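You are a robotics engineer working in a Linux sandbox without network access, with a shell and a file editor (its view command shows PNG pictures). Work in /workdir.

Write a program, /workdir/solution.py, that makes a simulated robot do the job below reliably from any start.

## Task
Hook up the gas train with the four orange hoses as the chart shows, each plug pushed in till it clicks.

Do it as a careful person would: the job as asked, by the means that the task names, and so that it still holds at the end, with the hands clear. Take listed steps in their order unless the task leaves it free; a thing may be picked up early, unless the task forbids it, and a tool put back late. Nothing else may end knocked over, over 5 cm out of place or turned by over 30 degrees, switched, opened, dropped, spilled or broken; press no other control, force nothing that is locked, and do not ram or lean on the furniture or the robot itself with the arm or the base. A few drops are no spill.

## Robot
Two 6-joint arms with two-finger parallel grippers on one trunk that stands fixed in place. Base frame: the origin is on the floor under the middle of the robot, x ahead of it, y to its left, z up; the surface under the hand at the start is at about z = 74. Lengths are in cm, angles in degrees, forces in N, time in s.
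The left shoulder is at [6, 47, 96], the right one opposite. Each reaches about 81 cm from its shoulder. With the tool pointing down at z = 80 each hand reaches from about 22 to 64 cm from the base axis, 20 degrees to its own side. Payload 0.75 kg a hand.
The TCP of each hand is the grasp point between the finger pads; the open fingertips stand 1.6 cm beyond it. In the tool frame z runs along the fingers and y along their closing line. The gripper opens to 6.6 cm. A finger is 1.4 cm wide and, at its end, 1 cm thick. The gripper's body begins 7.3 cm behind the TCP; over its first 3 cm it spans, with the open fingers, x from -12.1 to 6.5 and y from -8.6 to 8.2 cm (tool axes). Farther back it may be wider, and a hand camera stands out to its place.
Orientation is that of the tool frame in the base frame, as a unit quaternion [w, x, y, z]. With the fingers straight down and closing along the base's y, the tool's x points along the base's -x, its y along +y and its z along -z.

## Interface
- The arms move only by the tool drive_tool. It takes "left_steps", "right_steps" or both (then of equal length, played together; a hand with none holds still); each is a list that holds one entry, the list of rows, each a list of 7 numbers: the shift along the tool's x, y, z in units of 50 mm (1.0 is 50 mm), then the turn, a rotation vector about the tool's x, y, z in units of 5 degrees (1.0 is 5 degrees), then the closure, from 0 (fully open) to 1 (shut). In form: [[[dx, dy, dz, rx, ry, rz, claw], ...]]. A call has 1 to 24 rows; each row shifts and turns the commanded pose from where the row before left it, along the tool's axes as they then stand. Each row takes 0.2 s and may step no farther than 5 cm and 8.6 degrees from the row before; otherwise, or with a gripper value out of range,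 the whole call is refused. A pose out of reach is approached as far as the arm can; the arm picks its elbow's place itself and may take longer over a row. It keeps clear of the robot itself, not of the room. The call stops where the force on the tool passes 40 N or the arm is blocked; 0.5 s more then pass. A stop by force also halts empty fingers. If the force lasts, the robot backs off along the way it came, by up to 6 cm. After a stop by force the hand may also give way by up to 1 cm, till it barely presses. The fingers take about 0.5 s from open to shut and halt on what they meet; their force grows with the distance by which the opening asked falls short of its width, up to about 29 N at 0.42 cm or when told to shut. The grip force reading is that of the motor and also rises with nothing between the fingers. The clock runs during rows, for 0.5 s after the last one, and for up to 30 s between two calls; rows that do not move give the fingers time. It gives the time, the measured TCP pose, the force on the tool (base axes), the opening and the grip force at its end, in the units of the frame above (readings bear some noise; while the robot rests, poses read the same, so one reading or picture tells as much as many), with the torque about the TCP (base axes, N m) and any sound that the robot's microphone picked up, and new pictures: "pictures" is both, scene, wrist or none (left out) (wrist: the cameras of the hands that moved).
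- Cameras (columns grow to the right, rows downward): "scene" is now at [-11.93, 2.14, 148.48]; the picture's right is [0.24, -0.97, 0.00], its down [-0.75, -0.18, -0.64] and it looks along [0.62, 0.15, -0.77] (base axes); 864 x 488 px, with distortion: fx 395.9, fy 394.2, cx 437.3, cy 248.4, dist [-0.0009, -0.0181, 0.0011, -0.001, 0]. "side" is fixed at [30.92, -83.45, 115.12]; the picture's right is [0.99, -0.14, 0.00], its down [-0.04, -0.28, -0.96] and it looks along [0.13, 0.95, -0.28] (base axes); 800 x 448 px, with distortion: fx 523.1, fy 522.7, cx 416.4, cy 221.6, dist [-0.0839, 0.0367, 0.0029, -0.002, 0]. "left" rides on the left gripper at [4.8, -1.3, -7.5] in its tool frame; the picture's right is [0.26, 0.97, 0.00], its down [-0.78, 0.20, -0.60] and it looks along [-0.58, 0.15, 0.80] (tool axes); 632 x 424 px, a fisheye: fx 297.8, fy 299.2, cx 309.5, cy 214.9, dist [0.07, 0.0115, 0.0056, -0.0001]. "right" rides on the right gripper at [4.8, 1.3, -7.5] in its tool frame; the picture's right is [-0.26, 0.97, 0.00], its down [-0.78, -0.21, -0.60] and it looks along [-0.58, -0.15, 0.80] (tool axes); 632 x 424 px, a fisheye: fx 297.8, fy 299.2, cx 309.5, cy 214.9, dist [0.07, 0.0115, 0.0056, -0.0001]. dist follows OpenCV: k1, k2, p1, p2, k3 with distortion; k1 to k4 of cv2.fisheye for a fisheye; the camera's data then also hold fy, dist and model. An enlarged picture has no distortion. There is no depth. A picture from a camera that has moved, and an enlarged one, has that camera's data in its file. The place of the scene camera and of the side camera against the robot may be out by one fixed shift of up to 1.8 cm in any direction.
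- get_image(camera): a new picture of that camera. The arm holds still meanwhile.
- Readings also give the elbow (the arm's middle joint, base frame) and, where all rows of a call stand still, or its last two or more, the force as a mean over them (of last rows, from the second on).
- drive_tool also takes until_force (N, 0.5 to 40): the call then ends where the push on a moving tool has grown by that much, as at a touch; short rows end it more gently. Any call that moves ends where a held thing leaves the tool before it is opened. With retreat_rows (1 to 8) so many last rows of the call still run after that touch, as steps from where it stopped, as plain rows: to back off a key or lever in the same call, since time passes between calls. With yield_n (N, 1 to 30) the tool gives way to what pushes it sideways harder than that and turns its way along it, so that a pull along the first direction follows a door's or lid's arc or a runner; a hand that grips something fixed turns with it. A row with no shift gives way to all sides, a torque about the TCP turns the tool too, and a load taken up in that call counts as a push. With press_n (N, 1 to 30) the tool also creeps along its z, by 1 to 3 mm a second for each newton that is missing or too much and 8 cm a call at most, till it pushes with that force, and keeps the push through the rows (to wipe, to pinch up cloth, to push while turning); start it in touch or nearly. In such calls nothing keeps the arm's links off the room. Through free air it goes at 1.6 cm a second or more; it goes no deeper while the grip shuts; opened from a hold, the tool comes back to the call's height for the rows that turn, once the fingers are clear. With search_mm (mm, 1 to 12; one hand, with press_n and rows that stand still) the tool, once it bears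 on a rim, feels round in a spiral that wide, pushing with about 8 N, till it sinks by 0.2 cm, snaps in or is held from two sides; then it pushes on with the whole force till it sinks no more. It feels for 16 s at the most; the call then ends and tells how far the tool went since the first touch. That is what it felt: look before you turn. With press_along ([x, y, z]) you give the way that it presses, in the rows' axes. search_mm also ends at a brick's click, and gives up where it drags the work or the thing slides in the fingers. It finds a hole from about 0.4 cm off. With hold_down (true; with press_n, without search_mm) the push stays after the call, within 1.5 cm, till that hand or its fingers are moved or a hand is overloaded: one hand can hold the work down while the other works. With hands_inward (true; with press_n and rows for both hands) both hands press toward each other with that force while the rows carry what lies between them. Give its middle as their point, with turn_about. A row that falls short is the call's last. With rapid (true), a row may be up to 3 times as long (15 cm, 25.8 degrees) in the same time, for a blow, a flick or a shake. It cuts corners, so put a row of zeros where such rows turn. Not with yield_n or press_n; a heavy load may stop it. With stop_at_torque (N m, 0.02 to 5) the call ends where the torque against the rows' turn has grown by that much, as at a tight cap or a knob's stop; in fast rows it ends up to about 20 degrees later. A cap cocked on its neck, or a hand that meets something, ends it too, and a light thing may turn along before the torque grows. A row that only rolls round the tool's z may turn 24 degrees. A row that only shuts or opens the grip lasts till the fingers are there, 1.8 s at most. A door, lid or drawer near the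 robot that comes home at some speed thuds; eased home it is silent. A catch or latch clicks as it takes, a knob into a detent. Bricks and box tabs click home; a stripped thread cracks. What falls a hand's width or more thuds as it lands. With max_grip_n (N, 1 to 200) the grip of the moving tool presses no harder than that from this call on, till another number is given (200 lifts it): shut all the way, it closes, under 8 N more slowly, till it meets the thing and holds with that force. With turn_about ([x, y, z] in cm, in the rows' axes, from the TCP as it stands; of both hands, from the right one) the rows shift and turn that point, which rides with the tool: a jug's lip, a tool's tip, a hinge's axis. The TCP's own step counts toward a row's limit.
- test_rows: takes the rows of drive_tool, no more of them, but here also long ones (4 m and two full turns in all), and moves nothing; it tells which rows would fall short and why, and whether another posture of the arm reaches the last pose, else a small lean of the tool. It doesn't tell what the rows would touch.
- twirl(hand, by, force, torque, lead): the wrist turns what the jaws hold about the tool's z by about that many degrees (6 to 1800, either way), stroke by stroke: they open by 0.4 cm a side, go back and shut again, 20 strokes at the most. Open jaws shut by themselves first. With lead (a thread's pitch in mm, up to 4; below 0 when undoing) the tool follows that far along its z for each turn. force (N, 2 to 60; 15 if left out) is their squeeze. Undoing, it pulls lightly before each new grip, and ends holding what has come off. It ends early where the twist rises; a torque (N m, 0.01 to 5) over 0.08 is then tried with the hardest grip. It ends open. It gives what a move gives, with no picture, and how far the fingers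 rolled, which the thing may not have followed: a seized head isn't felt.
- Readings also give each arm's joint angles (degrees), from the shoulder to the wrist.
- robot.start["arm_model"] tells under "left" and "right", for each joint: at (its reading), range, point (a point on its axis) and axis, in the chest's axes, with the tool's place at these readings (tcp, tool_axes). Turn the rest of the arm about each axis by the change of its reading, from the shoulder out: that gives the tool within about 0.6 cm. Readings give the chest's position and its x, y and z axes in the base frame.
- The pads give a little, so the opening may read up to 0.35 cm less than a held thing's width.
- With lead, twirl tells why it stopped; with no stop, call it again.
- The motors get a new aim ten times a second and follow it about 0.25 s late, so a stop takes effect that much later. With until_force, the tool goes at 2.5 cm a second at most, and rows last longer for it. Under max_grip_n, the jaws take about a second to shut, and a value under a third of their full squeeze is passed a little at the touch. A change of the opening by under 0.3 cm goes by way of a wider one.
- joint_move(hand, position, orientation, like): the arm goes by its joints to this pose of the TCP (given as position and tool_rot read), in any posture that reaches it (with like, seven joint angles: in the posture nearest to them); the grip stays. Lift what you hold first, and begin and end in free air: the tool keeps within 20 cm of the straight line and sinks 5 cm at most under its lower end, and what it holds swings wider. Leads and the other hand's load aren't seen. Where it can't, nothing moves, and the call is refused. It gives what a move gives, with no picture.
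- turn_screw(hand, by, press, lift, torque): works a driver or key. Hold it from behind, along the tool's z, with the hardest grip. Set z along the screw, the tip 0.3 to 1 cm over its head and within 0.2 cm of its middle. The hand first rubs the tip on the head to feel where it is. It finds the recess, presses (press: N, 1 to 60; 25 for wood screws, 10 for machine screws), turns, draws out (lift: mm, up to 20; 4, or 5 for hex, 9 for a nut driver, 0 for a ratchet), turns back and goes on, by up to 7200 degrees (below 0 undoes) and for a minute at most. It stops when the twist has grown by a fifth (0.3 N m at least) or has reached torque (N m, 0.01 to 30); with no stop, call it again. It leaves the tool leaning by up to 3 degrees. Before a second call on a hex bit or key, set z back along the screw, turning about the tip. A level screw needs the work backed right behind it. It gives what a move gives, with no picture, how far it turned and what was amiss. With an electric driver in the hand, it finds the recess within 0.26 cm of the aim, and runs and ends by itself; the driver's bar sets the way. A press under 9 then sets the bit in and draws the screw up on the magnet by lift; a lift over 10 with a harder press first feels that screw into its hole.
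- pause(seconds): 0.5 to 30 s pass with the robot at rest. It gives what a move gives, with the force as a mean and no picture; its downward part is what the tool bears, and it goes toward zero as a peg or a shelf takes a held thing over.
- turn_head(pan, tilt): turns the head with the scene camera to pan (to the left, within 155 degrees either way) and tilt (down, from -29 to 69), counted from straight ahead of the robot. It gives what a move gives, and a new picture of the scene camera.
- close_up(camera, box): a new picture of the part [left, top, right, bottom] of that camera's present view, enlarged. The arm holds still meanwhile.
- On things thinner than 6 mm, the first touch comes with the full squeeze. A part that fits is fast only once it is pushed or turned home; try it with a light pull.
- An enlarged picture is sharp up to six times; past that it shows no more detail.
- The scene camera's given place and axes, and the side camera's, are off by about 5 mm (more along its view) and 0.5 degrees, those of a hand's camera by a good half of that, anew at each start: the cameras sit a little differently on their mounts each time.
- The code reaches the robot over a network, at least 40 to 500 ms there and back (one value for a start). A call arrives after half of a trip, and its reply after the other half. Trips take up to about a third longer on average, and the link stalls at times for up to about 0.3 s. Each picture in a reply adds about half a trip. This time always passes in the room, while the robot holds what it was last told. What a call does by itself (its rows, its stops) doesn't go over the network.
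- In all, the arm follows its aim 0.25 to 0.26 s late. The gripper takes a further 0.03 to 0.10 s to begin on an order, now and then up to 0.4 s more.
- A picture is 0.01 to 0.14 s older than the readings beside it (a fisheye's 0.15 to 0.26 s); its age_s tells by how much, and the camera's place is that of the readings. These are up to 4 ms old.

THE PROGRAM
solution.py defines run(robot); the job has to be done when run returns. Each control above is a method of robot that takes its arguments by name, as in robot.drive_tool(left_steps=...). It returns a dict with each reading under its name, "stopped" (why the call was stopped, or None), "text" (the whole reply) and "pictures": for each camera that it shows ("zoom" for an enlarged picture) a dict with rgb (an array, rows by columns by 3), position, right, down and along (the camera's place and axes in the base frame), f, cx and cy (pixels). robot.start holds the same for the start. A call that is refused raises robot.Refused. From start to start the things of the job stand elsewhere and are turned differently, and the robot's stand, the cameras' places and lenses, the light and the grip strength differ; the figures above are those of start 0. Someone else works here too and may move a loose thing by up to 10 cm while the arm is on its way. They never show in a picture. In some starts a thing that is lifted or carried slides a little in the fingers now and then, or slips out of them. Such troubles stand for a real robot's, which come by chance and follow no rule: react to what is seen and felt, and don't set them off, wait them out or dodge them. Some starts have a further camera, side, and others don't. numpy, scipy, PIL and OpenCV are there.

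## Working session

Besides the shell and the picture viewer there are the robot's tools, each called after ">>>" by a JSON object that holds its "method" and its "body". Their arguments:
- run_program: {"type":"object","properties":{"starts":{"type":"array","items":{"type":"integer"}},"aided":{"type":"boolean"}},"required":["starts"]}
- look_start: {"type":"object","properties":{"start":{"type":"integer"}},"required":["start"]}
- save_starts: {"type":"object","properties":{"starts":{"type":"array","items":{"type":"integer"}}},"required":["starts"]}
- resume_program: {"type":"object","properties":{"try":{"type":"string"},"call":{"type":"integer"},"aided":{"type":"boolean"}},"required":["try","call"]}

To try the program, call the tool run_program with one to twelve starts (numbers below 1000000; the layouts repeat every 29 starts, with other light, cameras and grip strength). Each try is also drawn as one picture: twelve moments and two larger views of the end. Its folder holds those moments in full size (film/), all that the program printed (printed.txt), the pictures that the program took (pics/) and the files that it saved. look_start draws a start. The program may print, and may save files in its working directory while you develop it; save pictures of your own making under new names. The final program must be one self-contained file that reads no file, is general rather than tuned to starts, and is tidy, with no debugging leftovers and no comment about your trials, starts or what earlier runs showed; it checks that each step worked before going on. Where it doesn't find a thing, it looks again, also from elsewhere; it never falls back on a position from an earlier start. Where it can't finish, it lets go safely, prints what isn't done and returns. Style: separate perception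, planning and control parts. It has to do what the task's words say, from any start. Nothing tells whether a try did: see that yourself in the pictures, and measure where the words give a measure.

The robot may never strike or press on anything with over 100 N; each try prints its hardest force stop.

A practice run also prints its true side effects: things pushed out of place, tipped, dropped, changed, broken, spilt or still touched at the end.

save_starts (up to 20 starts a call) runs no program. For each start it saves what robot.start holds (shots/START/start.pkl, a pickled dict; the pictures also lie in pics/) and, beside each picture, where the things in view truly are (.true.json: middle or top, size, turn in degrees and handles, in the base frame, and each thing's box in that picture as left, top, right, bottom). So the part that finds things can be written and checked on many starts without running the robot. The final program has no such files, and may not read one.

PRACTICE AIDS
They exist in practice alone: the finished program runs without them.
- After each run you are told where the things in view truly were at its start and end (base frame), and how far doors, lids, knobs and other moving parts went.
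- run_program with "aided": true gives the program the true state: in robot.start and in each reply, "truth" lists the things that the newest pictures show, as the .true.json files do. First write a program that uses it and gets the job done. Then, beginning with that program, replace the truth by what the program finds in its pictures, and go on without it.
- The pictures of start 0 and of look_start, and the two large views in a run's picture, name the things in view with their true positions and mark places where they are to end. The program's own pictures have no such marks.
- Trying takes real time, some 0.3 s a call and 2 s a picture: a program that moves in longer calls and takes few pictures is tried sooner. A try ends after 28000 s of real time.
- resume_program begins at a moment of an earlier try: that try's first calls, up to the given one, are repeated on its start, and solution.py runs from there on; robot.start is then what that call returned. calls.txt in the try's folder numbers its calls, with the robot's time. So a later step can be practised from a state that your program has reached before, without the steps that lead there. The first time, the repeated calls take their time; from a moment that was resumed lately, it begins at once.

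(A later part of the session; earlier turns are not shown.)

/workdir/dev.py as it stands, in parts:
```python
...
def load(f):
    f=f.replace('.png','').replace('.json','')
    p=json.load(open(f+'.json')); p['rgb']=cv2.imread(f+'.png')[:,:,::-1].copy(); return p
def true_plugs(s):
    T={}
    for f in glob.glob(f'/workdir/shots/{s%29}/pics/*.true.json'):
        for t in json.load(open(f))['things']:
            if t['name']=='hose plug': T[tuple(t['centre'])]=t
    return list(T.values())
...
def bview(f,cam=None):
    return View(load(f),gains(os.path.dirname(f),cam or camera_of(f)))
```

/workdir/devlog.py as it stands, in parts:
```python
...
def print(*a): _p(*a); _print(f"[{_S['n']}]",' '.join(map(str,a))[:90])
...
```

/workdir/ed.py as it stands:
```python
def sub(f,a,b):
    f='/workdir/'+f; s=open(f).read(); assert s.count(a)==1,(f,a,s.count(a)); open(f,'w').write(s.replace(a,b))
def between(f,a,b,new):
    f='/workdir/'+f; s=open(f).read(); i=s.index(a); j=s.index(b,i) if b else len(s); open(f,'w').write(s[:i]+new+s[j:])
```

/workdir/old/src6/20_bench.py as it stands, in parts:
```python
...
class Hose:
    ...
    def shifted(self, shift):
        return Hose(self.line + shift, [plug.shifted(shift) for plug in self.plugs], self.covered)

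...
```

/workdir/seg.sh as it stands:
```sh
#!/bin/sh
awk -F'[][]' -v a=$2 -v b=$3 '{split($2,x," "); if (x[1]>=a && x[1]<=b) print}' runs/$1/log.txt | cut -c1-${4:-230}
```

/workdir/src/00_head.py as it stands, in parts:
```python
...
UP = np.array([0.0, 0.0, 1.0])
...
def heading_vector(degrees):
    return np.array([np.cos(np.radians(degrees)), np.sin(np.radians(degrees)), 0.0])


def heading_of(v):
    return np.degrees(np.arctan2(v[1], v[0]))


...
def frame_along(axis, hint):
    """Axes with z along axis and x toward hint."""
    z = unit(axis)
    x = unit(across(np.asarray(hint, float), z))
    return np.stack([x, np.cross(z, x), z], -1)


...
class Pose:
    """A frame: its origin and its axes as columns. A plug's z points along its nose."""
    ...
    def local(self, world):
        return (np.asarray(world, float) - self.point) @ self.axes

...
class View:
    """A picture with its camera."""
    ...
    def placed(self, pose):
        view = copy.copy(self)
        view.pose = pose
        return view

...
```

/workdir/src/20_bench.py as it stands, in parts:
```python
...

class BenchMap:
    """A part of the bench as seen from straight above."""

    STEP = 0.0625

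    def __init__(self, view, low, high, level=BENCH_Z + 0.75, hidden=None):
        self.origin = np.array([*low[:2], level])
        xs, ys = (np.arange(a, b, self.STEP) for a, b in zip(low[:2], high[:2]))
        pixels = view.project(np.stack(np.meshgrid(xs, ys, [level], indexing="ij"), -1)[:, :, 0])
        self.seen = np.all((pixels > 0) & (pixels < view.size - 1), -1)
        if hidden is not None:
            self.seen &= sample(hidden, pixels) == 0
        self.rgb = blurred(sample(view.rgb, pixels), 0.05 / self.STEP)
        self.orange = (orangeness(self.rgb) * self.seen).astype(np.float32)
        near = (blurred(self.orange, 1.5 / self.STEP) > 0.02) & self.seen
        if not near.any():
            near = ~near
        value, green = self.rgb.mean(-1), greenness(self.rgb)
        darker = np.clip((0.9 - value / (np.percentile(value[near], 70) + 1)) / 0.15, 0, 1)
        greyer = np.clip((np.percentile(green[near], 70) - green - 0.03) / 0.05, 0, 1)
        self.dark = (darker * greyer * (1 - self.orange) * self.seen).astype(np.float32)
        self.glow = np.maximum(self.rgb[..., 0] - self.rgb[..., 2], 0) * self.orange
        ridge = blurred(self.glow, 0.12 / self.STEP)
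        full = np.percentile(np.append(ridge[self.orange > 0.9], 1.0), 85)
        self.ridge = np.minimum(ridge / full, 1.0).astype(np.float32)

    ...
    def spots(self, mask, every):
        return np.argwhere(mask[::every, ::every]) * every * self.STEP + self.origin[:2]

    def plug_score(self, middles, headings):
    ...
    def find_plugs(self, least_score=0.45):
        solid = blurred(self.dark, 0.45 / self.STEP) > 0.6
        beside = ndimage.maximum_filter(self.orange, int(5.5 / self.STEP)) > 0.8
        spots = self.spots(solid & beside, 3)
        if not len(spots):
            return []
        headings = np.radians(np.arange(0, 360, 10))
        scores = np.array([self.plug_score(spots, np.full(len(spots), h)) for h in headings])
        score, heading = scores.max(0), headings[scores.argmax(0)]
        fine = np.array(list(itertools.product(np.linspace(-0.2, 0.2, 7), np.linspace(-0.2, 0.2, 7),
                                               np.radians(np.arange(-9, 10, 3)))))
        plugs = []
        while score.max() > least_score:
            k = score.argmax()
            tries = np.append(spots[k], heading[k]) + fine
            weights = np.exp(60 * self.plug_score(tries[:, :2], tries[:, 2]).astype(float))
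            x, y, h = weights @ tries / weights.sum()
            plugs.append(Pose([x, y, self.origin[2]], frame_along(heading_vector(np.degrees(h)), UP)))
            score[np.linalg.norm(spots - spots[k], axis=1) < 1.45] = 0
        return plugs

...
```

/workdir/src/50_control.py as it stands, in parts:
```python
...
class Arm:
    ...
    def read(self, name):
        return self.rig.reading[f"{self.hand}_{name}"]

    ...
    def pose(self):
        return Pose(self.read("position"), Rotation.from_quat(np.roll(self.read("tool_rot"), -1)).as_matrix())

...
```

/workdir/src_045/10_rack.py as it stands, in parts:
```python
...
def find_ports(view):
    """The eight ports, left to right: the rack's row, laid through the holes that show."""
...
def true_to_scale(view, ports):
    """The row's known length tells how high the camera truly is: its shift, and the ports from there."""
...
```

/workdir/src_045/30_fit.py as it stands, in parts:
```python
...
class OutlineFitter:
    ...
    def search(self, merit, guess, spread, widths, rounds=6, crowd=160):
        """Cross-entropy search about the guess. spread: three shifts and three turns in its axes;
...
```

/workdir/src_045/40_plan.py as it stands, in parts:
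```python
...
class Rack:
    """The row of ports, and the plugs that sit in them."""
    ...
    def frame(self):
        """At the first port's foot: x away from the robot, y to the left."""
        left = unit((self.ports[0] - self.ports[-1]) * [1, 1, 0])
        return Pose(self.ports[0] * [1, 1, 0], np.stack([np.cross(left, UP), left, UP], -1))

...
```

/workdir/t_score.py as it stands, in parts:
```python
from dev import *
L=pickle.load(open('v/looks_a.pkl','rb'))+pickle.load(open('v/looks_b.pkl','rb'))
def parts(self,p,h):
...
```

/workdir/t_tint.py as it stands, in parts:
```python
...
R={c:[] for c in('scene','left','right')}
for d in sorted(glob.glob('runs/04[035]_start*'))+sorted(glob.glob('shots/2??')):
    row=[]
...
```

```bash
cd /workdir; cat > t_dark.py <<'E'
# plug scores of true plugs and strongest false ones, for variants of the dark mask
from dev import *
import dev
src=open('src/20_bench.py').read()
V={'old':src,'mid':src.replace('(0.9 - value / (np.percentile(value[near], 70) + 1)) / 0.15','(1.05 - value / (np.percentile(value[near], 70) + 1)) / 0.25'),
   'wide':src.replace('(0.9 - value / (np.percentile(value[near], 70) + 1)) / 0.15','(1.2 - value / (np.percentile(value[near], 70) + 1)) / 0.35')}
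M={}
for k,s in V.items():
    g=dict(vars(dev)); exec(s,g); M[k]=g['BenchMap']
def sc(m,p): return float(m.plug_score(p.point[None,:2],np.radians([heading_of(p.axis)]))[0])
if sys.argv[1]=='head':
    R={k:([],[]) for k in [*M,'raw']}
    for d in sorted(glob.glob('runs/04[035]_start*')):
        s=int(d.split('start')[1]); T=np.array([t['centre'] for t in true_plugs(s)])
        for k in R:
            v=View(load(d+'/pics/003_zoom.png')) if k=='raw' else bview(d+'/pics/003_zoom.png')
            sh,ports=true_to_scale(v,find_ports(v)); rack=Rack(ports); v=v.placed(v.pose.shifted(sh))
            m=M['old' if k=='raw' else k](v,*rack.forecourt); P=[p for p in m.find_plugs(0.3) if rack.frame.local(p.point)[0]<-5.3]
            S=sorted([sc(m,p) for p in P],reverse=True); n=(T[:,0]>21.5).sum()
            R[k][0].extend(S[:n]+[0]*(n-len(S))); R[k][1].extend(S[len(T):])
    for k,(a,b) in R.items(): print(k,np.percentile(a,[0,1,2,5,10,50]),np.round(sorted(b)[::-1][:8],2))
else:
    L=pickle.load(open('v/looks_a.pkl','rb'))+pickle.load(open('v/looks_b.pkl','rb'))
    X=[(l['file'],Pose(*l['plug'])) for l in L if '245' not in l['file']]+[('runs/045_start331/pics/%d_left.png'%n,Pose([22.2,11.9,74.75],frame_along(heading_vector(80),UP))) for n in(386,390)]
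    R={k:[] for k in M}
    for f,p in X:
        w=bview(f); c=p.point
        for k in M:
            m=M[k](w,c-8,c+8,74.75); sp=m.spots(m.seen,3); sp=sp[np.linalg.norm(sp-c[:2],axis=1)<3.5]; h0=np.radians(heading_of(p.axis))
            R[k].append(max(m.plug_score(sp,np.full(len(sp),h0+np.radians(a))).max() for a in(-10,0,10)))
    for k,a in R.items(): print(k,np.round(sorted(a)[:10],2),np.median(a),np.round(a[-2:],2))
E
(python3 t_dark.py head > v/h.txt & python3 t_dark.py hand; wait); cat v/h.txt
```

```text
old [0.26 0.33 0.42 0.45 0.48 0.49 0.5  0.53 0.54 0.56] 0.76556647 [0.42 0.33]
mid [0.32 0.34 0.45 0.47 0.49 0.53 0.53 0.55 0.56 0.56] 0.7533953 [0.56 0.32]
wide [0.35 0.37 0.44 0.47 0.48 0.53 0.53 0.55 0.55 0.6 ] 0.7453754 [0.62 0.35]
old [0.   0.39 0.55 0.62 0.66 0.93] [0.34 0.34 0.34 0.33 0.33 0.33 0.33 0.33]
mid [0.   0.52 0.57 0.62 0.67 0.94] [0.5  0.43 0.42 0.35 0.34 0.34 0.34 0.34]
wide [0.   0.53 0.56 0.62 0.71 0.94] [0.53 0.51 0.47 0.46 0.45 0.44 0.41 0.35]
raw [0.   0.   0.5  0.58 0.64 0.93] [0.38 0.36 0.34 0.34 0.33 0.33 0.33 0.32]
```

```bash
cd /workdir; python3 - <<'E'
from ed import *
sub('src/20_bench.py','0.45 / self.STEP) > 0.6','0.45 / self.STEP) > least_score + 0.15')
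E
./seg.sh 045_start333 329 352 260; ./seg.sh 045_start336 350 372 260 | grep -v PlugFinder
```

```text
[329   648s] MATCH (np.float64(0.0), array([ 0.7 , -1.41,  0.  ]), 1)
[330   650s]     l [35.23 -4.51 83.87] F[-2  4  2] w2.76 q[ 66  48  59 -18  62 152] 
[331   650s] snap_to_hose [ 0.2  -0.03 -0.  ]
[332   652s]     l [37.56 -4.21 78.78] F[-4  9  1] w2.76 q[ 64  55  56 -19  59 152] 
[333   652s] snap_to_hose [ 0.06 -0.01 -0.  ]
[334   654s]     l [38.48 -4.54 77.52] F[-5  9  2] w2.76 q[ 63  58  53 -19  59 152] 
[335   654s] snap_to_hose [-0.02  0.    0.  ]
[335   654s] == touch_bench []
[336   655s]     l [38.49 -4.62 76.77] F[-4  8  1] w2.76 q[ 63  59  52 -19  58 152] 
[337   656s]     l [38.63 -4.72 76.35] F[-6  9  2] w2.76 q[ 63  60  52 -19  58 152] 
[338   657s]     l [38.71 -4.79 76.33] F[-6  8  7] w2.8 q[ 63  60  51 -19  58 152] 
[339   658s]     l [38.76 -4.84 76.33] F[-4  9  1] w2.75 q[ 63  60  51 -19  58 152] 
[340   659s]     l [38.76 -4.83 76.35] F[-8 12  5] w2.81 q[ 63  60  51 -19  58 152] 
[341   660s]     l [38.89 -5.03 76.34] F[ 1 -1  2] w0.48 q[ 63  60  51 -19  57 152] 
[342   662s]     l [37.59 -4.16 78.91] F[  5 -10  -2] w0.46 q[ 64  55  55 -19  60 152] 
[342   662s] == hand_over []
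[343   668s]     l [35.2  -1.18 90.61] F[ 0 -1 -3] w0.46 q[ 62  55  31  -9  99 112] 
[344   673s]     l [ 29.87   5.45 106.04] F[ 4 -7  1] w0.41 q[63  8 83 -8 66 28] 
[345   674s]     l [ 29.77   5.5  106.19] F[-1  2 -2] w0.0 q[63  8 84 -8 66 28] ['heard: thud', 'stopped in row 1 (left hand): the held thing left the tool; the commanded pose is now the measured one']
[345   674s] Setback: stopped in row 1 (left hand): the held thing left the tool; the commanded pose is now the measured one
[345   674s] == recover [1]
[346   676s]     l [ 29.74   5.59 106.16] F[-2  5 -2] w2.72 q[63  8 84 -8 66 28] 
[347   677s]     l [ 27.89   7.46 111.63] F[ 1  0 -3] w2.72 q[64  4 78 -8 77 28] 
[348   681s]     l [ 27.84  42.73 103.96] F[ 4 -2  2] w2.72 q[ 10 -26 119   1  87  10] 
[349   682s]     l [ 27.87  43.06 103.76] F[-1  1  0] w2.72 q[ 10 -26 119   0  87  10] 
[351   683s] OPEN [4, 5, 6, 7]
[351   683s] == begin_link []
[351   683s] find_hoses [([[43.0, -18.4], [42.0, 12.2]], 0.12), ([[37.0, -0.9]], 0.09)]
[351   683s] PLAN (4, 5) right heading 5 arch 130.0 pinch [41.93  8.3  74.37] long 25.5 hd -83 tip 15 lean 13 open 2.8 cpu 1.8
[351   683s] == pinch_hose []
[352   690s]     l [37.68 17.3  90.77] F[-3  4  0] w2.79 q[ 43  10 110   0  42 -41] 
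[350   724s] MATCH (np.float64(0.02), array([1.3 , 1.91, 0.  ]), -7)
[351   728s]     l [38.59 10.24 83.73] F[0 0 2] w2.75 q[ 52  30  91 -12  49 142] 
[352   728s] snap_to_hose [-1.21  0.31  0.  ]
[353   730s]     l [38.54 10.52 79.08] F[1 0 2] w2.75 q[ 52  35  93 -14  43 144] 
[354   730s] snap_to_hose [-0.53  0.13  0.  ]
[355   732s]     l [38.42 10.7  77.45] F[1 0 3] w2.75 q[ 52  37  94 -14  41 145] 
[356   732s] snap_to_hose [-0.08  0.02  0.  ]
[356   732s] == touch_bench []
[357   733s]     l [38.38 10.65 76.74] F[ 1 -1  3] w2.75 q[ 52  38  94 -14  40 146] 
[358   734s]     l [38.31 10.76 76.08] F[-1  1  2] w2.75 q[ 52  38  94 -15  39 146] 
[359   735s]     l [38.34 10.77 76.01] F[-8  9 11] w2.78 q[ 52  38  94 -15  40 146] 
[360   736s]     l [38.31 10.77 76.02] F[-2  2  4] w2.73 q[ 52  38  94 -15  40 146] 
[361   737s]     l [38.31 10.78 76.02] F[-2  2  5] w2.74 q[ 52  38  94 -15  40 146] 
[362   739s]     l [38.32 10.73 75.99] F[-2  3  6] w0.52 q[ 52  39  94 -15  40 146] 
[363   741s]     l [37.26 10.99 79.26] F[ 4 -5 -3] w0.45 q[ 53  34  95 -14  44 146] 
[363   741s] == hand_over []
[364   745s]     l [33.21  9.77 88.57] F[-4  5 -1] w0.0 q[ 58  30  80 -10  76 127] ['stopped in row 21 (left hand): the held thing left the tool; the commanded pose is now the measured one']
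[364   745s] Setback: stopped in row 21 (left hand): the held thing left the tool; the commanded pose is now the measured one
[364   745s] == recover [1]
[365   747s]     l [33.32  9.77 88.59] F[-3  5  0] w2.68 q[ 58  31  80 -10  76 127] 
[366   748s]     l [33.    8.67 94.32] F[-1  0 -2] w2.68 q[ 59  30  70 -10  88 127] 
[367   752s]     l [ 27.99  42.85 103.83] F[ 3 -1  2] w2.68 q[ 10 -26 119   1  86  10] 
[368   753s]     l [ 27.78  43.03 103.67] F[-1  0 -1] w2.68 q[ 10 -26 119   0  87  10] 
[370   754s] OPEN [6, 7]
[370   754s] == begin_link []
[370   754s] find_hoses [([[40.3, 24.2], [27.9, -3.9]], 0.07)]
[370   754s] PLAN (6, 7) right heading 5 arch 130.0 pinch [30.45  1.44 74.37] long 23.5 hd 59 tip 0 lean 0 open 2.8 cpu 1.3
[370   754s] == pinch_hose []
[371   762s]     l [27.85 -3.69 91.04] F[-4  9 -1] w2.78 q[ 67  46  47   0  88 125] 
[372   763s]     l [27.95 -3.9  88.99] F[ 2 -1  2] w2.78 q[ 67  46  50   0  84 125] 
```

```bash
cd /workdir; ./seg.sh 045_start339 484 540 200 | grep -v "  l \[\|  r \[" | cut -c1-170; ./seg.sh 045_start322 422 434 200
```

```text
[503  1016s] PlugFinder locate [47.76 26.01 93.78] [-0.25  0.08 -0.96] s0.47 d[0.2  0.06 0.23] 
[503  1016s] PortFinder locate [47.46 25.84 90.3 ] [ 0.01 -0.02  1.  ] s0.60 d[-0.07  0.02  0.04] 
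[503  1016s] sight nose(ahead,left,up) [-0.52  0.32  1.02] tilt [-14.   4.] held [-0.44  0.16 -0.44] [-14.  -7.]
[506  1023s] PlugFinder locate [47.74 25.71 94.09] [-0.22 -0.1  -0.97] s0.53 d[ 0.08 -0.04  0.14] 
[506  1023s] PortFinder locate [47.53 25.62 90.22] [0.   0.02 1.  ] s0.52 d[ 0.02 -0.21 -0.04] 
[506  1023s] sight nose(ahead,left,up) [-0.35 -0.3   1.4 ] tilt [-12.  -6.] held [-0.42  0.18 -0.47] [-26.  -1.]
[509  1032s] PlugFinder locate [47.59 25.73 94.09] [-0.01 -0.   -1.  ] s0.59 d[ 0.02 -0.09  0.18] 
[509  1032s] PortFinder locate [47.49 25.5  90.24] [-0.02  0.02  1.  ] s0.42 d[-0.02 -0.28 -0.02] 
[509  1032s] sight nose(ahead,left,up) [0.05 0.08 1.3 ] tilt [-1.  0.] held [-0.39  0.2  -0.51] [-26.  -1.]
[511  1037s] PlugFinder locate [47.73 25.54 93.16] [-0.03  0.01 -1.  ] s0.57 d[-0.03 -0.03  0.11] 
[511  1037s] PortFinder locate None 
[511  1037s] sight nose(ahead,left,up) [ 0.2  -0.13  0.43] tilt [-1.  1.] held [-0.39  0.21 -0.54] [-26.  -1.]
[513  1043s] PlugFinder locate [47.76 25.5  93.54] [-0.02  0.   -1.  ] s0.58 d[-0.01 -0.03  0.09] 
[513  1043s] PortFinder locate None 
[513  1043s] sight nose(ahead,left,up) [ 0.21 -0.19  0.82] tilt [-1.  0.] held [-0.38  0.22 -0.56] [-26.  -0.]
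[515  1048s] PlugFinder locate [47.71 25.52 93.78] [-0.02 -0.   -1.  ] s0.59 d[-0.   -0.05  0.09] 
[515  1048s] PortFinder locate [47.42 25.48 90.26] [-0.08  0.01  1.  ] s0.47 d[-0.09 -0.23  0.01] 
[515  1048s] sight nose(ahead,left,up) [ 0.2  -0.11  1.06] tilt [-2.  0.] held [-0.37  0.23 -0.58] [-26.  -0.]
[517  1053s] PlugFinder locate [47.78 25.5  93.2 ] [-0.03  0.01 -1.  ] s0.57 d[-0.02 -0.03  0.06] 
[517  1053s] PortFinder locate None 
[517  1053s] sight nose(ahead,left,up) [ 0.25 -0.12  0.5 ] tilt [-2.  1.] held [-0.37  0.24 -0.6 ] [-26.  -0.]
[519  1058s] PlugFinder locate [47.82 25.47 93.46] [-0.03  0.   -1.  ] s0.58 d[-0.02 -0.01 -0.03] 
[519  1058s] PortFinder locate None 
[519  1058s] sight nose(ahead,left,up) [ 0.31 -0.18  0.82] tilt [-2.  0.] held [-0.38  0.24 -0.59] [-27.  -0.]
[521  1064s] PlugFinder locate [47.84 25.44 93.72] [-0.01 -0.   -1.  ] s0.59 d[ 0.01 -0.    0.07] 
[521  1064s] PortFinder locate [47.58 25.54 90.28] [-0.08 -0.    1.  ] s0.47 d[ 0.09 -0.11  0.03] 
[521  1064s] sight nose(ahead,left,up) [ 0.31 -0.18  0.99] tilt [-2.  0.] held [-0.37  0.24 -0.61] [-26.  -0.]
[523  1068s] PlugFinder locate [47.76 25.53 93.26] [-0.03  0.01 -1.  ] s0.57 d[0.02 0.01 0.04] 
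[523  1068s] PortFinder locate None 
[523  1068s] sight nose(ahead,left,up) [ 0.19 -0.09  0.56] tilt [-3.  1.] held [-0.36  0.24 -0.61] [-27.  -0.]
[524  1074s] Setback: the plug could not be lined up with the blue port of the gas in
[524  1074s] == recover [1]
[533  1092s] OPEN [0]
[533  1092s] == finish_link [2, 0]
[533  1092s] ARCH 117
[533  1092s] == swing_forward [2, 'left', 5, 20]
[536  1099s] PlugFinder find [47.78 13.08 91.58] [ 0.04 -0.03 -1.  ] s0.51 d[ 0.27  0.26 -0.02] 
[536  1099s] == take_plug [5]
[538  1102s] PlugFinder find [47.82 13.06 91.5 ] [ 0.13 -0.01 -0.99] s0.43 d[ 0.04 -0.02 -0.08] 
[540  1106s] PlugFinder find [47.79 13.06 91.47] [ 0.08 -0.02 -1.  ] s0.50 d[-0.03  0.   -0.03] 
[422   833s]     l [ 27.87  42.72 103.44] F[ 1 -1 -2] w2.67 q[ 10 -26 120   1  86  11] 
[424   834s] OPEN [2]
[424   834s] == finish_link [0, 2]
[424   834s] ARCH -105
[424   834s] == swing_forward [0, 'left', 30, 0]
[425   840s]     l [44.54 20.03 96.26] F[-3  4  0] w2.67 q[ 56  22  98 -64  73 115] 
[426   841s]     l [45.88 20.43 95.42] F[-3  1  2] w2.67 q[ 55  24  98 -66  70 116] 
[427   841s] PlugFinder find [52.28 23.67 91.2 ] [ 0.06  0.   -1.  ] s0.45 d[ 0.92 -0.14  0.14] 
[427   841s] == take_plug [30]
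[428   845s]     l [48.54 21.63 93.96] F[-3  4  2] w2.67 q[ 51  26  97 -68  68 117] 
[429   845s] PlugFinder find [52.23 23.82 91.11] [-0.02 -0.06 -1.  ] s0.47 d[-0.05  0.15 -0.09] 
[430   850s]     l [49.95 22.48 93.38] F[-6  4  1] w2.67 q[ 49  27  96 -69  65 116] 
[431   850s] PlugFinder find [52.22 23.98 91.1 ] [ 0.07  0.02 -1.  ] s0.48 d[-0.01  0.17 -0.01] 
[432   854s]     l [51.36 22.99 92.79] F[-17   5  12] w2.78 q[ 47  29  96 -72  64 118] 
[432   854s] Setback: the hand met something
[432   854s] == recover [1]
[433   855s]     l [52.05 23.99 91.88] F[-4  3  2] w2.65 q[ 46  30  96 -72  63 118] 
[434   856s]     l [47.21 20.81 94.66] F[ 4 -6 -2] w2.65 q[ 53  26  97 -68  70 117] 
```

```bash
cd /workdir; cat > t_pw.py <<'E'
import re,glob
R=[]
for f in sorted(glob.glob('runs/0[34]*/log.txt')):
    L=open(f).read().split('\n'); plan=None
    for i,l in enumerate(L):
        if ' PLAN ' in l: plan=re.search(r'long (\S+) hd \S+ tip (\S+) lean (\S+)',l).groups()
        if '== hand_over' in l or 'did not close well on one' in l:
            W=[re.search(r' w(\S+) ',x).group(1) for x in L[i-2:i] if ' w' in x and 'q[' in x]
            if len(W)<2: continue
            rest=[]
            for x in L[i:]:
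                if '== plug_in' in x or 'Setback' in x: break
                rest.append(x)
            ws=[re.search(r' w(\S+) ',y).group(1) for y in rest if 'q[' in y][:2]
            R.append((float(W[1]),float(W[0]),f[5:17],plan,ws,x[13:90] if 'Setback' in x else ''))
R.sort()
for r in R:
    if r[0]<0.56 or r[5]: print(*r)
import numpy as np
print(len(R),np.percentile([r[0] for r in R],[5,10,25,50,75,95]))
E
python3 t_pw.py | cut -c1-170
```

```text
0.0 0.0 045_start339 ('21.5', '0', '20') [] Setback: the fingers did not close well on one hose
0.03 0.03 043_start329 ('17.5', '0', '0') [] Setback: the fingers did not close well on one hose
0.39 0.45 041_start217 ('18.5', '0', '13') ['0.37', '0.37'] Setback: stopped in row 5 (left hand): the held thing left the tool; the comm
0.45 0.52 045_start336 ('17.5', '0', '-13') ['0.0'] Setback: stopped in row 21 (left hand): the held thing left the tool; the com
0.46 0.48 045_start333 ('24.5', '0', '-20') ['0.46', '0.41'] Setback: stopped in row 1 (left hand): the held thing left the tool; the comm
0.48 0.48 033_start19/ ('24.5', '0', '8') ['0.48', '0.48'] 
0.48 0.48 040_start207 ('25.5', '0', '0') ['0.48', '6.56'] 
0.48 0.48 043_start328 ('22.5', '0', '0') ['0.48', '0.48'] 
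0.49 0.49 031_start2/l ('23.5', '0', '0') ['0.49', '0.49'] 
0.49 0.49 033_start17/ ('23.5', '0', '0') ['0.49', '6.57'] 
0.49 0.49 033_start18/ ('23.5', '0', '0') ['0.49', '6.58'] 
0.49 0.49 033_start19/ ('23.5', '0', '0') ['0.49', '0.49'] 
0.49 0.49 034_start24/ ('23.5', '0', '0') ['0.49', '6.6'] 
0.49 0.49 036_start130 ('24.5', '0', '13') ['0.49', '0.49'] 
0.49 0.49 040_start221 ('23.5', '0', '0') ['0.49', '6.61'] 
0.49 0.49 043_start326 ('23.5', '0', '0') ['0.5', '6.6'] 
0.49 0.49 043_start328 ('23.5', '0', '0') ['0.49', '0.49'] 
0.49 0.49 043_start330 ('24.5', '0', '-20') ['0.49', '0.49'] 
0.49 0.5 036_start126 ('25.5', '15', '-26') ['0.49', '0.49'] 
0.5 0.49 031_start2/l ('23.5', '0', '0') ['0.5', '0.5'] 
0.5 0.5 032_start16/ ('23.5', '0', '0') ['0.5', '6.61'] 
0.5 0.5 034_start22/ ('23.5', '0', '0') ['0.5', '0.5'] 
0.5 0.5 034_start22/ ('23.5', '0', '0') ['0.5', '6.61'] 
0.5 0.5 041_start216 ('23.5', '0', '0') ['0.5', '0.5'] 
0.5 0.5 042_start217 ('22.5', '0', '0') ['0.5', '6.59'] 
0.5 0.5 042_start217 ('23.5', '0', '8') ['0.5', '0.5'] 
0.5 0.5 043_start319 ('23.5', '0', '8') ['0.5', '0.5'] 
0.5 0.5 043_start326 ('23.5', '0', '0') ['0.5', '0.5'] 
0.5 0.5 043_start326 ('23.5', '0', '0') ['0.5', '6.6'] 
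0.5 0.5 043_start328 ('22.5', '0', '8') ['0.5', '0.5'] 
0.5 0.5 043_start330 ('23.5', '0', '0') ['0.5', '6.59'] 
0.5 0.5 044_start320 ('23.5', '0', '0') ['0.5', '6.61'] 
0.5 0.5 045_start322 ('23.5', '0', '0') ['0.5', '0.5'] 
0.5 0.5 045_start335 ('25.5', '0', '-13') ['0.51', '0.51'] 
0.51 0.5 044_start322 ('23.5', '0', '0') ['0.51', '0.51'] 
0.51 0.51 031_start12/ ('22.5', '0', '0') ['0.51', '6.6'] 
0.51 0.51 032_start13/ ('21.5', '0', '0') ['0.51', '6.57'] 
0.51 0.51 033_start20/ ('23.5', '0', '0') ['0.51', '6.63'] 
0.51 0.51 036_start121 ('23.5', '0', '0') ['0.52', '0.52'] 
0.51 0.51 036_start121 ('25.5', '0', '8') ['0.51', '0.51'] 
0.51 0.51 036_start125 ('22.5', '0', '0') ['0.51', '0.51'] 
0.51 0.51 036_start125 ('23.5', '0', '13') ['0.5', '6.59'] 
0.51 0.51 036_start126 ('23.5', '0', '-8') ['0.51', '6.58'] Setback: the fingers did not close on the plug
0.51 0.51 036_start132 ('23.5', '0', '0') ['0.51', '6.61'] 
0.51 0.51 036_start135 ('25.5', '0', '8') ['0.51', '0.51'] 
0.51 0.51 040_start215 ('24.5', '0', '8') ['0.51', '0.51'] 
0.51 0.51 040_start221 ('23.5', '0', '0') ['0.51', '0.51'] 
0.51 0.51 041_start217 ('23.5', '30', '0') ['0.51', '6.58'] 
0.51 0.51 041_start245 ('23.5', '0', '0') ['0.51', '0.51'] 
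0.51 0.51 042_start245 ('23.5', '0', '0') ['0.51', '6.61'] 
0.51 0.51 043_start322 ('22.5', '0', '0') ['0.51', '6.59'] 
0.51 0.51 043_start323 ('23.5', '0', '8') ['0.51', '0.51'] 
0.51 0.51 043_start327 ('23.5', '0', '0') ['0.51', '6.62'] 
0.51 0.51 044_start320 ('23.5', '0', '0') ['0.51', '6.59'] 
0.51 0.51 045_start331 ('23.5', '0', '8') ['0.51', '6.61'] 
0.51 0.51 045_start334 ('21.5', '0', '0') ['0.51', '6.61'] 
0.51 0.51 045_start336 ('23.5', '0', '0') ['0.51', '6.56'] 
0.51 0.52 031_start10/ ('21.5', '0', '0') ['0.51', '6.59'] 
0.51 0.52 035_start26/ ('23.5', '0', '13') ['0.51', '6.61'] 
0.51 0.52 040_start243 ('23.5', '0', '0') ['0.52', '6.57'] 
0.51 0.56 033_start20/ ('23.5', '0', '0') ['0.52', '0.52'] 
0.52 0.5 040_start217 ('23.5', '0', '0') ['0.52', '6.57'] 
0.52 0.52 031_start12/ ('25.5', '0', '-13') ['0.52', '0.52'] 
0.52 0.52 032_start13/ ('23.5', '0', '0') ['0.52', '0.52'] 
0.52 0.52 032_start14/ ('23.5', '0', '0') ['0.5', '0.5'] 
0.52 0.52 033_start17/ ('22.5', '0', '0') ['0.52', '0.52'] 
0.52 0.52 033_start18/ ('23.5', '0', '0') ['0.52', '6.64'] 
0.52 0.52 034_start24/ ('24.5', '0', '8') ['0.52', '6.6'] 
0.52 0.52 035_start25/ ('25.5', '15', '-26') ['0.52', '0.52'] 
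0.52 0.52 035_start26/ ('23.5', '0', '0') ['0.52', '6.6'] 
0.52 0.52 035_start28/ ('23.5', '0', '0') ['0.52', '0.52'] 
0.52 0.52 040_start203 ('23.5', '0', '-8') ['0.52', '6.61'] 
0.52 0.52 040_start203 ('23.5', '0', '0') ['0.52', '0.52'] 
0.52 0.52 040_start217 ('22.5', '0', '0') ['0.52', '6.59'] 
0.52 0.52 040_start245 ('23.5', '0', '0') ['0.52', '6.63'] 
0.52 0.52 041_start216 ('22.5', '0', '-8') ['0.52', '6.57'] 
0.52 0.52 041_start217 ('17.5', '0', '-8') ['0.52', '6.56'] 
0.52 0.52 041_start245 ('23.5', '0', '0') ['0.52', '6.59'] 
0.52 0.52 043_start319 ('23.5', '0', '8') ['0.52', '6.6'] 
0.52 0.52 043_start320 ('23.5', '0', '-8') ['0.52', '6.58'] 
0.52 0.52 043_start322 ('25.5', '15', '-20') ['0.52', '0.52'] 
0.52 0.52 043_start323 ('23.5', '0', '0') ['0.52', '0.52'] 
0.52 0.52 043_start323 ('25.5', '0', '0') ['0.52', '6.57'] 
0.52 0.52 043_start324 ('22.5', '0', '-13') ['0.52', '6.57'] 
0.52 0.52 043_start324 ('23.5', '0', '0') ['0.52', '0.52'] 
0.52 0.52 043_start330 ('23.5', '0', '0') ['0.52', '0.52'] 
0.52 0.52 044_start320 ('23.5', '0', '0') ['0.52', '6.61'] 
0.52 0.52 044_start330 ('23.5', '0', '0') ['0.52', '6.62'] 
0.52 0.52 045_start322 ('23.5', '0', '0') ['0.52', '6.58'] 
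0.52 0.52 045_start332 ('23.5', '0', '0') ['0.52', '0.52'] 
0.52 0.52 045_start333 ('23.5', '0', '0') ['0.52', '0.52'] 
0.52 0.52 045_start336 ('22.5', '0', '0') ['0.52', '6.58'] 
0.52 0.52 045_start337 ('23.5', '0', '0') ['0.52', '6.6'] 
0.52 0.52 045_start338 ('23.5', '0', '0') ['0.52', '0.52'] 
0.52 0.52 045_start338 ('23.5', '0', '0') ['0.52', '6.56'] 
0.52 0.52 045_start341 ('23.5', '0', '0') ['0.52', '0.52'] 
0.52 0.52 045_start341 ('23.5', '0', '0') ['0.52', '6.55'] 
0.52 0.53 045_start322 ('25.5', '15', '-20') ['0.52', '0.52'] 
0.53 0.52 034_start24/ ('23.5', '0', '0') ['0.51', '0.51'] 
0.53 0.53 031_start10/ ('17.5', '0', '0') ['0.53', '6.6'] 
0.53 0.53 031_start11/ ('23.5', '0', '0') ['0.53', '6.61'] 
0.53 0.53 032_start16/ ('23.5', '0', '8') ['0.53', '0.53'] 
0.53 0.53 033_start18/ ('23.5', '0', '0') ['0.53', '6.6'] 
0.53 0.53 033_start20/ ('22.5', '0', '0') ['0.53', '6.54'] 
0.53 0.53 034_start21/ ('23.5', '0', '0') ['0.53', '0.53'] 
0.53 0.53 034_start22/ ('23.5', '0', '0') ['0.53', '6.55'] 
0.53 0.53 034_start24/ ('23.5', '0', '0') ['0.53', '6.59'] 
0.53 0.53 035_start26/ ('23.5', '0', '0') ['0.53', '0.53'] 
0.53 0.53 035_start27/ ('23.5', '0', '0') ['0.53', '0.53'] 
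0.53 0.53 035_start27/ ('24.5', '30', '-13') ['0.53', '6.58'] 
0.53 0.53 035_start28/ ('23.5', '0', '8') ['0.53', '0.53'] 
0.53 0.53 036_start119 ('22.5', '0', '0') ['0.53', '6.6'] 
0.53 0.53 036_start119 ('23.5', '0', '20') ['0.54', '0.54'] 
0.53 0.53 036_start125 ('23.5', '0', '0') ['0.53', '6.62'] 
0.53 0.53 036_start126 ('23.5', '0', '0') ['0.54', '6.6'] Setback: the fingers did not close on the plug
0.53 0.53 036_start130 ('22.5', '0', '0') ['0.53', '6.62'] 
0.53 0.53 036_start130 ('23.5', '0', '0') ['0.53', '0.53'] 
0.53 0.53 036_start131 ('21.5', '0', '0') ['0.53', '0.53'] 
0.53 0.53 036_start131 ('25.5', '0', '-26') ['0.52', '0.52'] Setback: the hand met something
0.53 0.53 040_start207 ('23.5', '0', '0') ['0.53', '6.6'] 
0.53 0.53 040_start210 ('23.5', '0', '0') ['0.53', '6.56'] 
0.53 0.53 040_start211 ('19.5', '0', '0') ['0.53', '0.53'] 
0.53 0.53 040_start216 ('22.5', '0', '-8') ['0.53', '6.6'] 
0.53 0.53 040_start221 ('25.5', '0', '-20') ['0.53', '0.53'] 
0.53 0.53 042_start216 ('23.5', '0', '0') ['0.53', '0.53'] 
0.53 0.53 042_start217 ('23.5', '30', '0') ['0.53', '6.56'] 
0.53 0.53 042_start252 ('23.5', '0', '0') ['0.53', '0.53'] 
0.53 0.53 043_start321 ('23.5', '0', '0') ['0.53', '0.53'] 
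0.53 0.53 043_start324 ('23.5', '15', '13') ['0.53', '6.57'] 
0.53 0.53 043_start329 ('22.5', '0', '8') ['0.53', '6.63'] 
0.53 0.53 043_start329 ('25.5', '0', '20') ['0.53', '0.53'] 
0.53 0.53 043_start330 ('23.5', '0', '0') ['0.53', '6.58'] 
0.53 0.53 044_start330 ('22.5', '0', '0') ['0.53', '6.6'] 
0.53 0.53 044_start330 ('23.5', '0', '0') ['0.53', '0.53'] 
0.53 0.53 045_start336 ('23.5', '0', '-8') ['0.53', '6.6'] 
0.53 0.53 045_start336 ('23.5', '0', '0') ['0.53', '0.53'] 
0.53 0.53 045_start337 ('23.5', '0', '0') ['0.53', '6.6'] 
0.53 0.53 045_start338 ('24.5', '0', '8') ['0.53', '0.53'] 
0.53 0.53 045_start339 ('23.5', '0', '0') ['0.53', '0.53'] 
0.53 0.54 036_start135 ('21.5', '0', '8') ['0.53', '0.53'] 
0.53 0.54 041_start217 ('23.5', '0', '13') ['0.53', '0.53'] 
0.53 0.54 043_start319 ('23.5', '0', '-8') ['0.53', '6.61'] 
0.53 0.55 033_start18/ ('23.5', '0', '0') ['0.53', '0.53'] 
0.54 0.53 045_start333 ('23.5', '0', '0') ['0.54', '0.54'] 
0.54 0.53 045_start340 ('23.5', '0', '0') ['0.54', '0.54'] 
0.54 0.54 031_start11/ ('23.5', '0', '0') ['0.54', '0.54'] 
0.54 0.54 031_start12/ ('22.5', '0', '0') ['0.54', '6.6'] 
0.54 0.54 031_start2/l ('24.5', '0', '8') ['0.54', '6.56'] 
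0.54 0.54 031_start2/l ('25.5', '15', '-8') ['0.54', '0.54'] 
0.54 0.54 032_start13/ ('22.5', '0', '-8') ['0.54', '6.6'] 
0.54 0.54 032_start13/ ('23.5', '0', '0') ['0.54', '6.62'] 
0.54 0.54 032_start14/ ('23.5', '0', '8') ['0.54', '0.54'] 
0.54 0.54 032_start14/ ('25.5', '15', '13') ['0.54', '6.58'] 
0.54 0.54 032_start15/ ('25.5', '15', '-26') ['0.54', '0.54'] 
0.54 0.54 032_start16/ ('25.5', '0', '-13') ['0.54', '0.54'] 
0.54 0.54 032_start16/ ('25.5', '15', '-26') ['0.54', '0.54'] 
0.54 0.54 033_start17/ ('23.5', '0', '0') ['0.54', '0.54'] 
0.54 0.54 033_start20/ ('23.5', '0', '13') ['0.54', '6.59'] 
0.54 0.54 034_start22/ ('25.5', '15', '-20') ['0.54', '0.54'] 
0.54 0.54 035_start25/ ('23.5', '0', '0') ['0.55', '6.6'] 
0.54 0.54 035_start27/ ('23.5', '15', '-8') ['0.54', '6.57'] 
0.54 0.54 035_start28/ ('23.5', '0', '0') ['0.54', '6.57'] 
0.54 0.54 036_start119 ('22.5', '0', '-8') ['0.54', '6.59'] 
0.54 0.54 036_start121 ('24.5', '15', '13') ['0.51', '6.57'] 
0.54 0.54 036_start125 ('25.5', '15', '-13') ['0.54', '6.61'] 
0.54 0.54 036_start130 ('25.5', '15', '13') ['0.54', '6.59'] 
0.54 0.54 036_start131 ('23.5', '0', '0') ['0.54', '0.54'] 
0.54 0.54 036_start131 ('23.5', '0', '0') ['0.54', '6.57'] 
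0.54 0.54 036_start135 ('23.5', '0', '0') ['0.54', '6.6'] 
0.54 0.54 040_start205 ('23.5', '0', '0') ['0.54', '0.54'] 
0.54 0.54 040_start207 ('25.5', '15', '-20') ['0.54', '0.54'] 
0.54 0.54 040_start210 ('23.5', '0', '0') ['0.54', '0.54'] 
0.54 0.54 040_start210 ('23.5', '0', '0') ['0.54', '6.6'] 
0.54 0.54 040_start215 ('25.5', '0', '-20') ['0.53', '0.53'] 
0.54 0.54 040_start216 ('23.5', '0', '0') ['0.54', '0.54'] 
0.54 0.54 040_start216 ('23.5', '0', '0') ['0.54', '6.61'] 
0.54 0.54 040_start217 ('23.5', '30', '0') ['0.54', '6.58'] 
0.54 0.54 040_start217 ('25.5', '15', '13') ['0.54', '6.57'] 
0.54 0.54 040_start243 ('23.5', '0', '0') ['0.54', '0.54'] 
0.54 0.54 040_start243 ('25.5', '0', '-13') ['0.54', '6.59'] 
0.54 0.54 041_start216 ('23.5', '0', '13') ['0.54', '0.54'] 
0.54 0.54 041_start217 ('22.5', '0', '0') ['0.54', '6.59'] 
0.54 0.54 042_start216 ('23.5', '0', '0') ['0.54', '6.61'] 
0.54 0.54 042_start245 ('22.5', '0', '-8') ['0.54', '6.59'] 
0.54 0.54 043_start319 ('18.5', '0', '13') ['0.54', '0.54'] 
0.54 0.54 043_start320 ('23.5', '0', '0') ['0.54', '6.61'] 
0.54 0.54 043_start321 ('23.5', '30', '-8') ['0.54', '6.58'] 
0.54 0.54 043_start322 ('25.5', '0', '-13') ['0.55', '0.55'] 
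0.54 0.54 043_start329 ('25.5', '15', '-26') ['0.54', '0.54'] 
0.54 0.54 044_start325 ('22.5', '0', '8') ['0.54', '6.59'] 
0.54 0.54 045_start331 ('22.5', '0', '0') ['0.54', '0.54'] 
0.54 0.54 045_start332 ('22.5', '0', '-8') ['0.54', '6.59'] 
0.54 0.54 045_start334 ('23.5', '0', '0') ['0.54', '0.54'] 
0.54 0.54 045_start335 ('23.5', '0', '0') ['0.5', '6.59'] 
0.54 0.54 045_start340 ('23.5', '0', '0') ['0.55', '0.55'] 
0.54 0.54 045_start340 ('25.5', '0', '13') ['0.54', '0.54'] 
0.54 0.55 036_start126 ('20.5', '0', '8') ['0.52', '6.63'] 
0.54 0.55 044_start325 ('22.5', '0', '8') ['0.54', '6.58'] 
0.55 0.55 032_start14/ ('23.5', '0', '0') ['0.55', '6.59'] 
0.55 0.55 033_start19/ ('22.5', '0', '13') ['0.55', '6.61'] 
0.55 0.55 035_start25/ ('23.5', '0', '13') ['0.54', '0.54'] 
0.55 0.55 036_start119 ('22.5', '0', '0') ['0.55', '6.58'] 
0.55 0.55 036_start126 ('23.5', '0', '-8') ['0.55', '0.55'] 
0.55 0.55 036_start126 ('24.5', '0', '-8') ['0.55', '6.58'] 
0.55 0.55 036_start131 ('23.5', '0', '0') ['0.55', '0.55'] 
0.55 0.55 036_start132 ('23.5', '0', '20') ['0.55', '0.55'] 
0.55 0.55 040_start205 ('23.5', '0', '0') ['0.55', '0.55'] 
0.55 0.55 040_start211 ('24.5', '0', '8') ['0.55', '6.59'] 
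0.55 0.55 040_start221 ('23.5', '0', '0') ['0.55', '6.63'] 
0.55 0.55 040_start252 ('23.5', '0', '0') ['0.55', '0.55'] 
0.55 0.55 041_start245 ('23.5', '0', '0') ['0.55', '6.61'] 
0.55 0.55 041_start252 ('22.5', '0', '0') ['0.55', '6.6'] 
0.55 0.55 043_start320 ('19.5', '15', '8') ['0.55', '0.55'] 
0.55 0.55 043_start322 ('23.5', '0', '0') ['0.55', '0.55'] 
0.55 0.55 043_start323 ('25.5', '15', '-20') ['0.55', '0.55'] 
0.55 0.55 043_start324 ('23.5', '0', '8') ['0.54', '0.54'] 
0.55 0.55 043_start327 ('19.5', '0', '0') ['0.55', '6.56'] 
0.55 0.55 043_start327 ('22.5', '0', '13') ['0.55', '6.62'] 
0.55 0.55 043_start329 ('23.5', '0', '0') ['0.55', '0.55'] 
0.55 0.55 044_start320 ('18.5', '0', '13') ['0.55', '0.55'] 
0.55 0.55 044_start330 ('24.5', '0', '-20') ['0.54', '0.54'] 
0.55 0.55 045_start322 ('23.5', '0', '-13') ['0.55', '6.62'] 
0.55 0.55 045_start331 ('25.5', '0', '-20') ['0.55', '0.55'] 
0.55 0.55 045_start334 ('17.5', '0', '-13') ['0.54', '0.54'] 
0.55 0.55 045_start334 ('23.5', '0', '0') ['0.55', '6.59'] 
0.55 0.55 045_start335 ('25.5', '15', '-26') ['0.55', '0.55'] 
0.55 0.55 045_start337 ('23.5', '0', '0') ['0.55', '0.55'] 
0.55 0.55 045_start337 ('25.5', '15', '-26') ['0.55', '0.55'] 
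0.55 0.56 034_start23/ ('23.5', '0', '8') ['0.55', '0.55'] 
0.55 0.56 040_start203 ('23.5', '0', '8') ['0.55', '6.59'] 
0.55 0.57 041_start216 ('22.5', '0', '-8') ['0.55', '6.58'] 
0.56 0.56 036_start126 ('23.5', '0', '0') ['0.56', '0.56'] Setback: the plug went out of sight
0.56 0.59 036_start132 ('25.5', '15', '-26') ['0.57', '0.57'] Setback: stopped in row 10 (right hand): the held thing left the tool; the co
314 [0.49 0.5  0.52 0.54 0.56 0.59]
```

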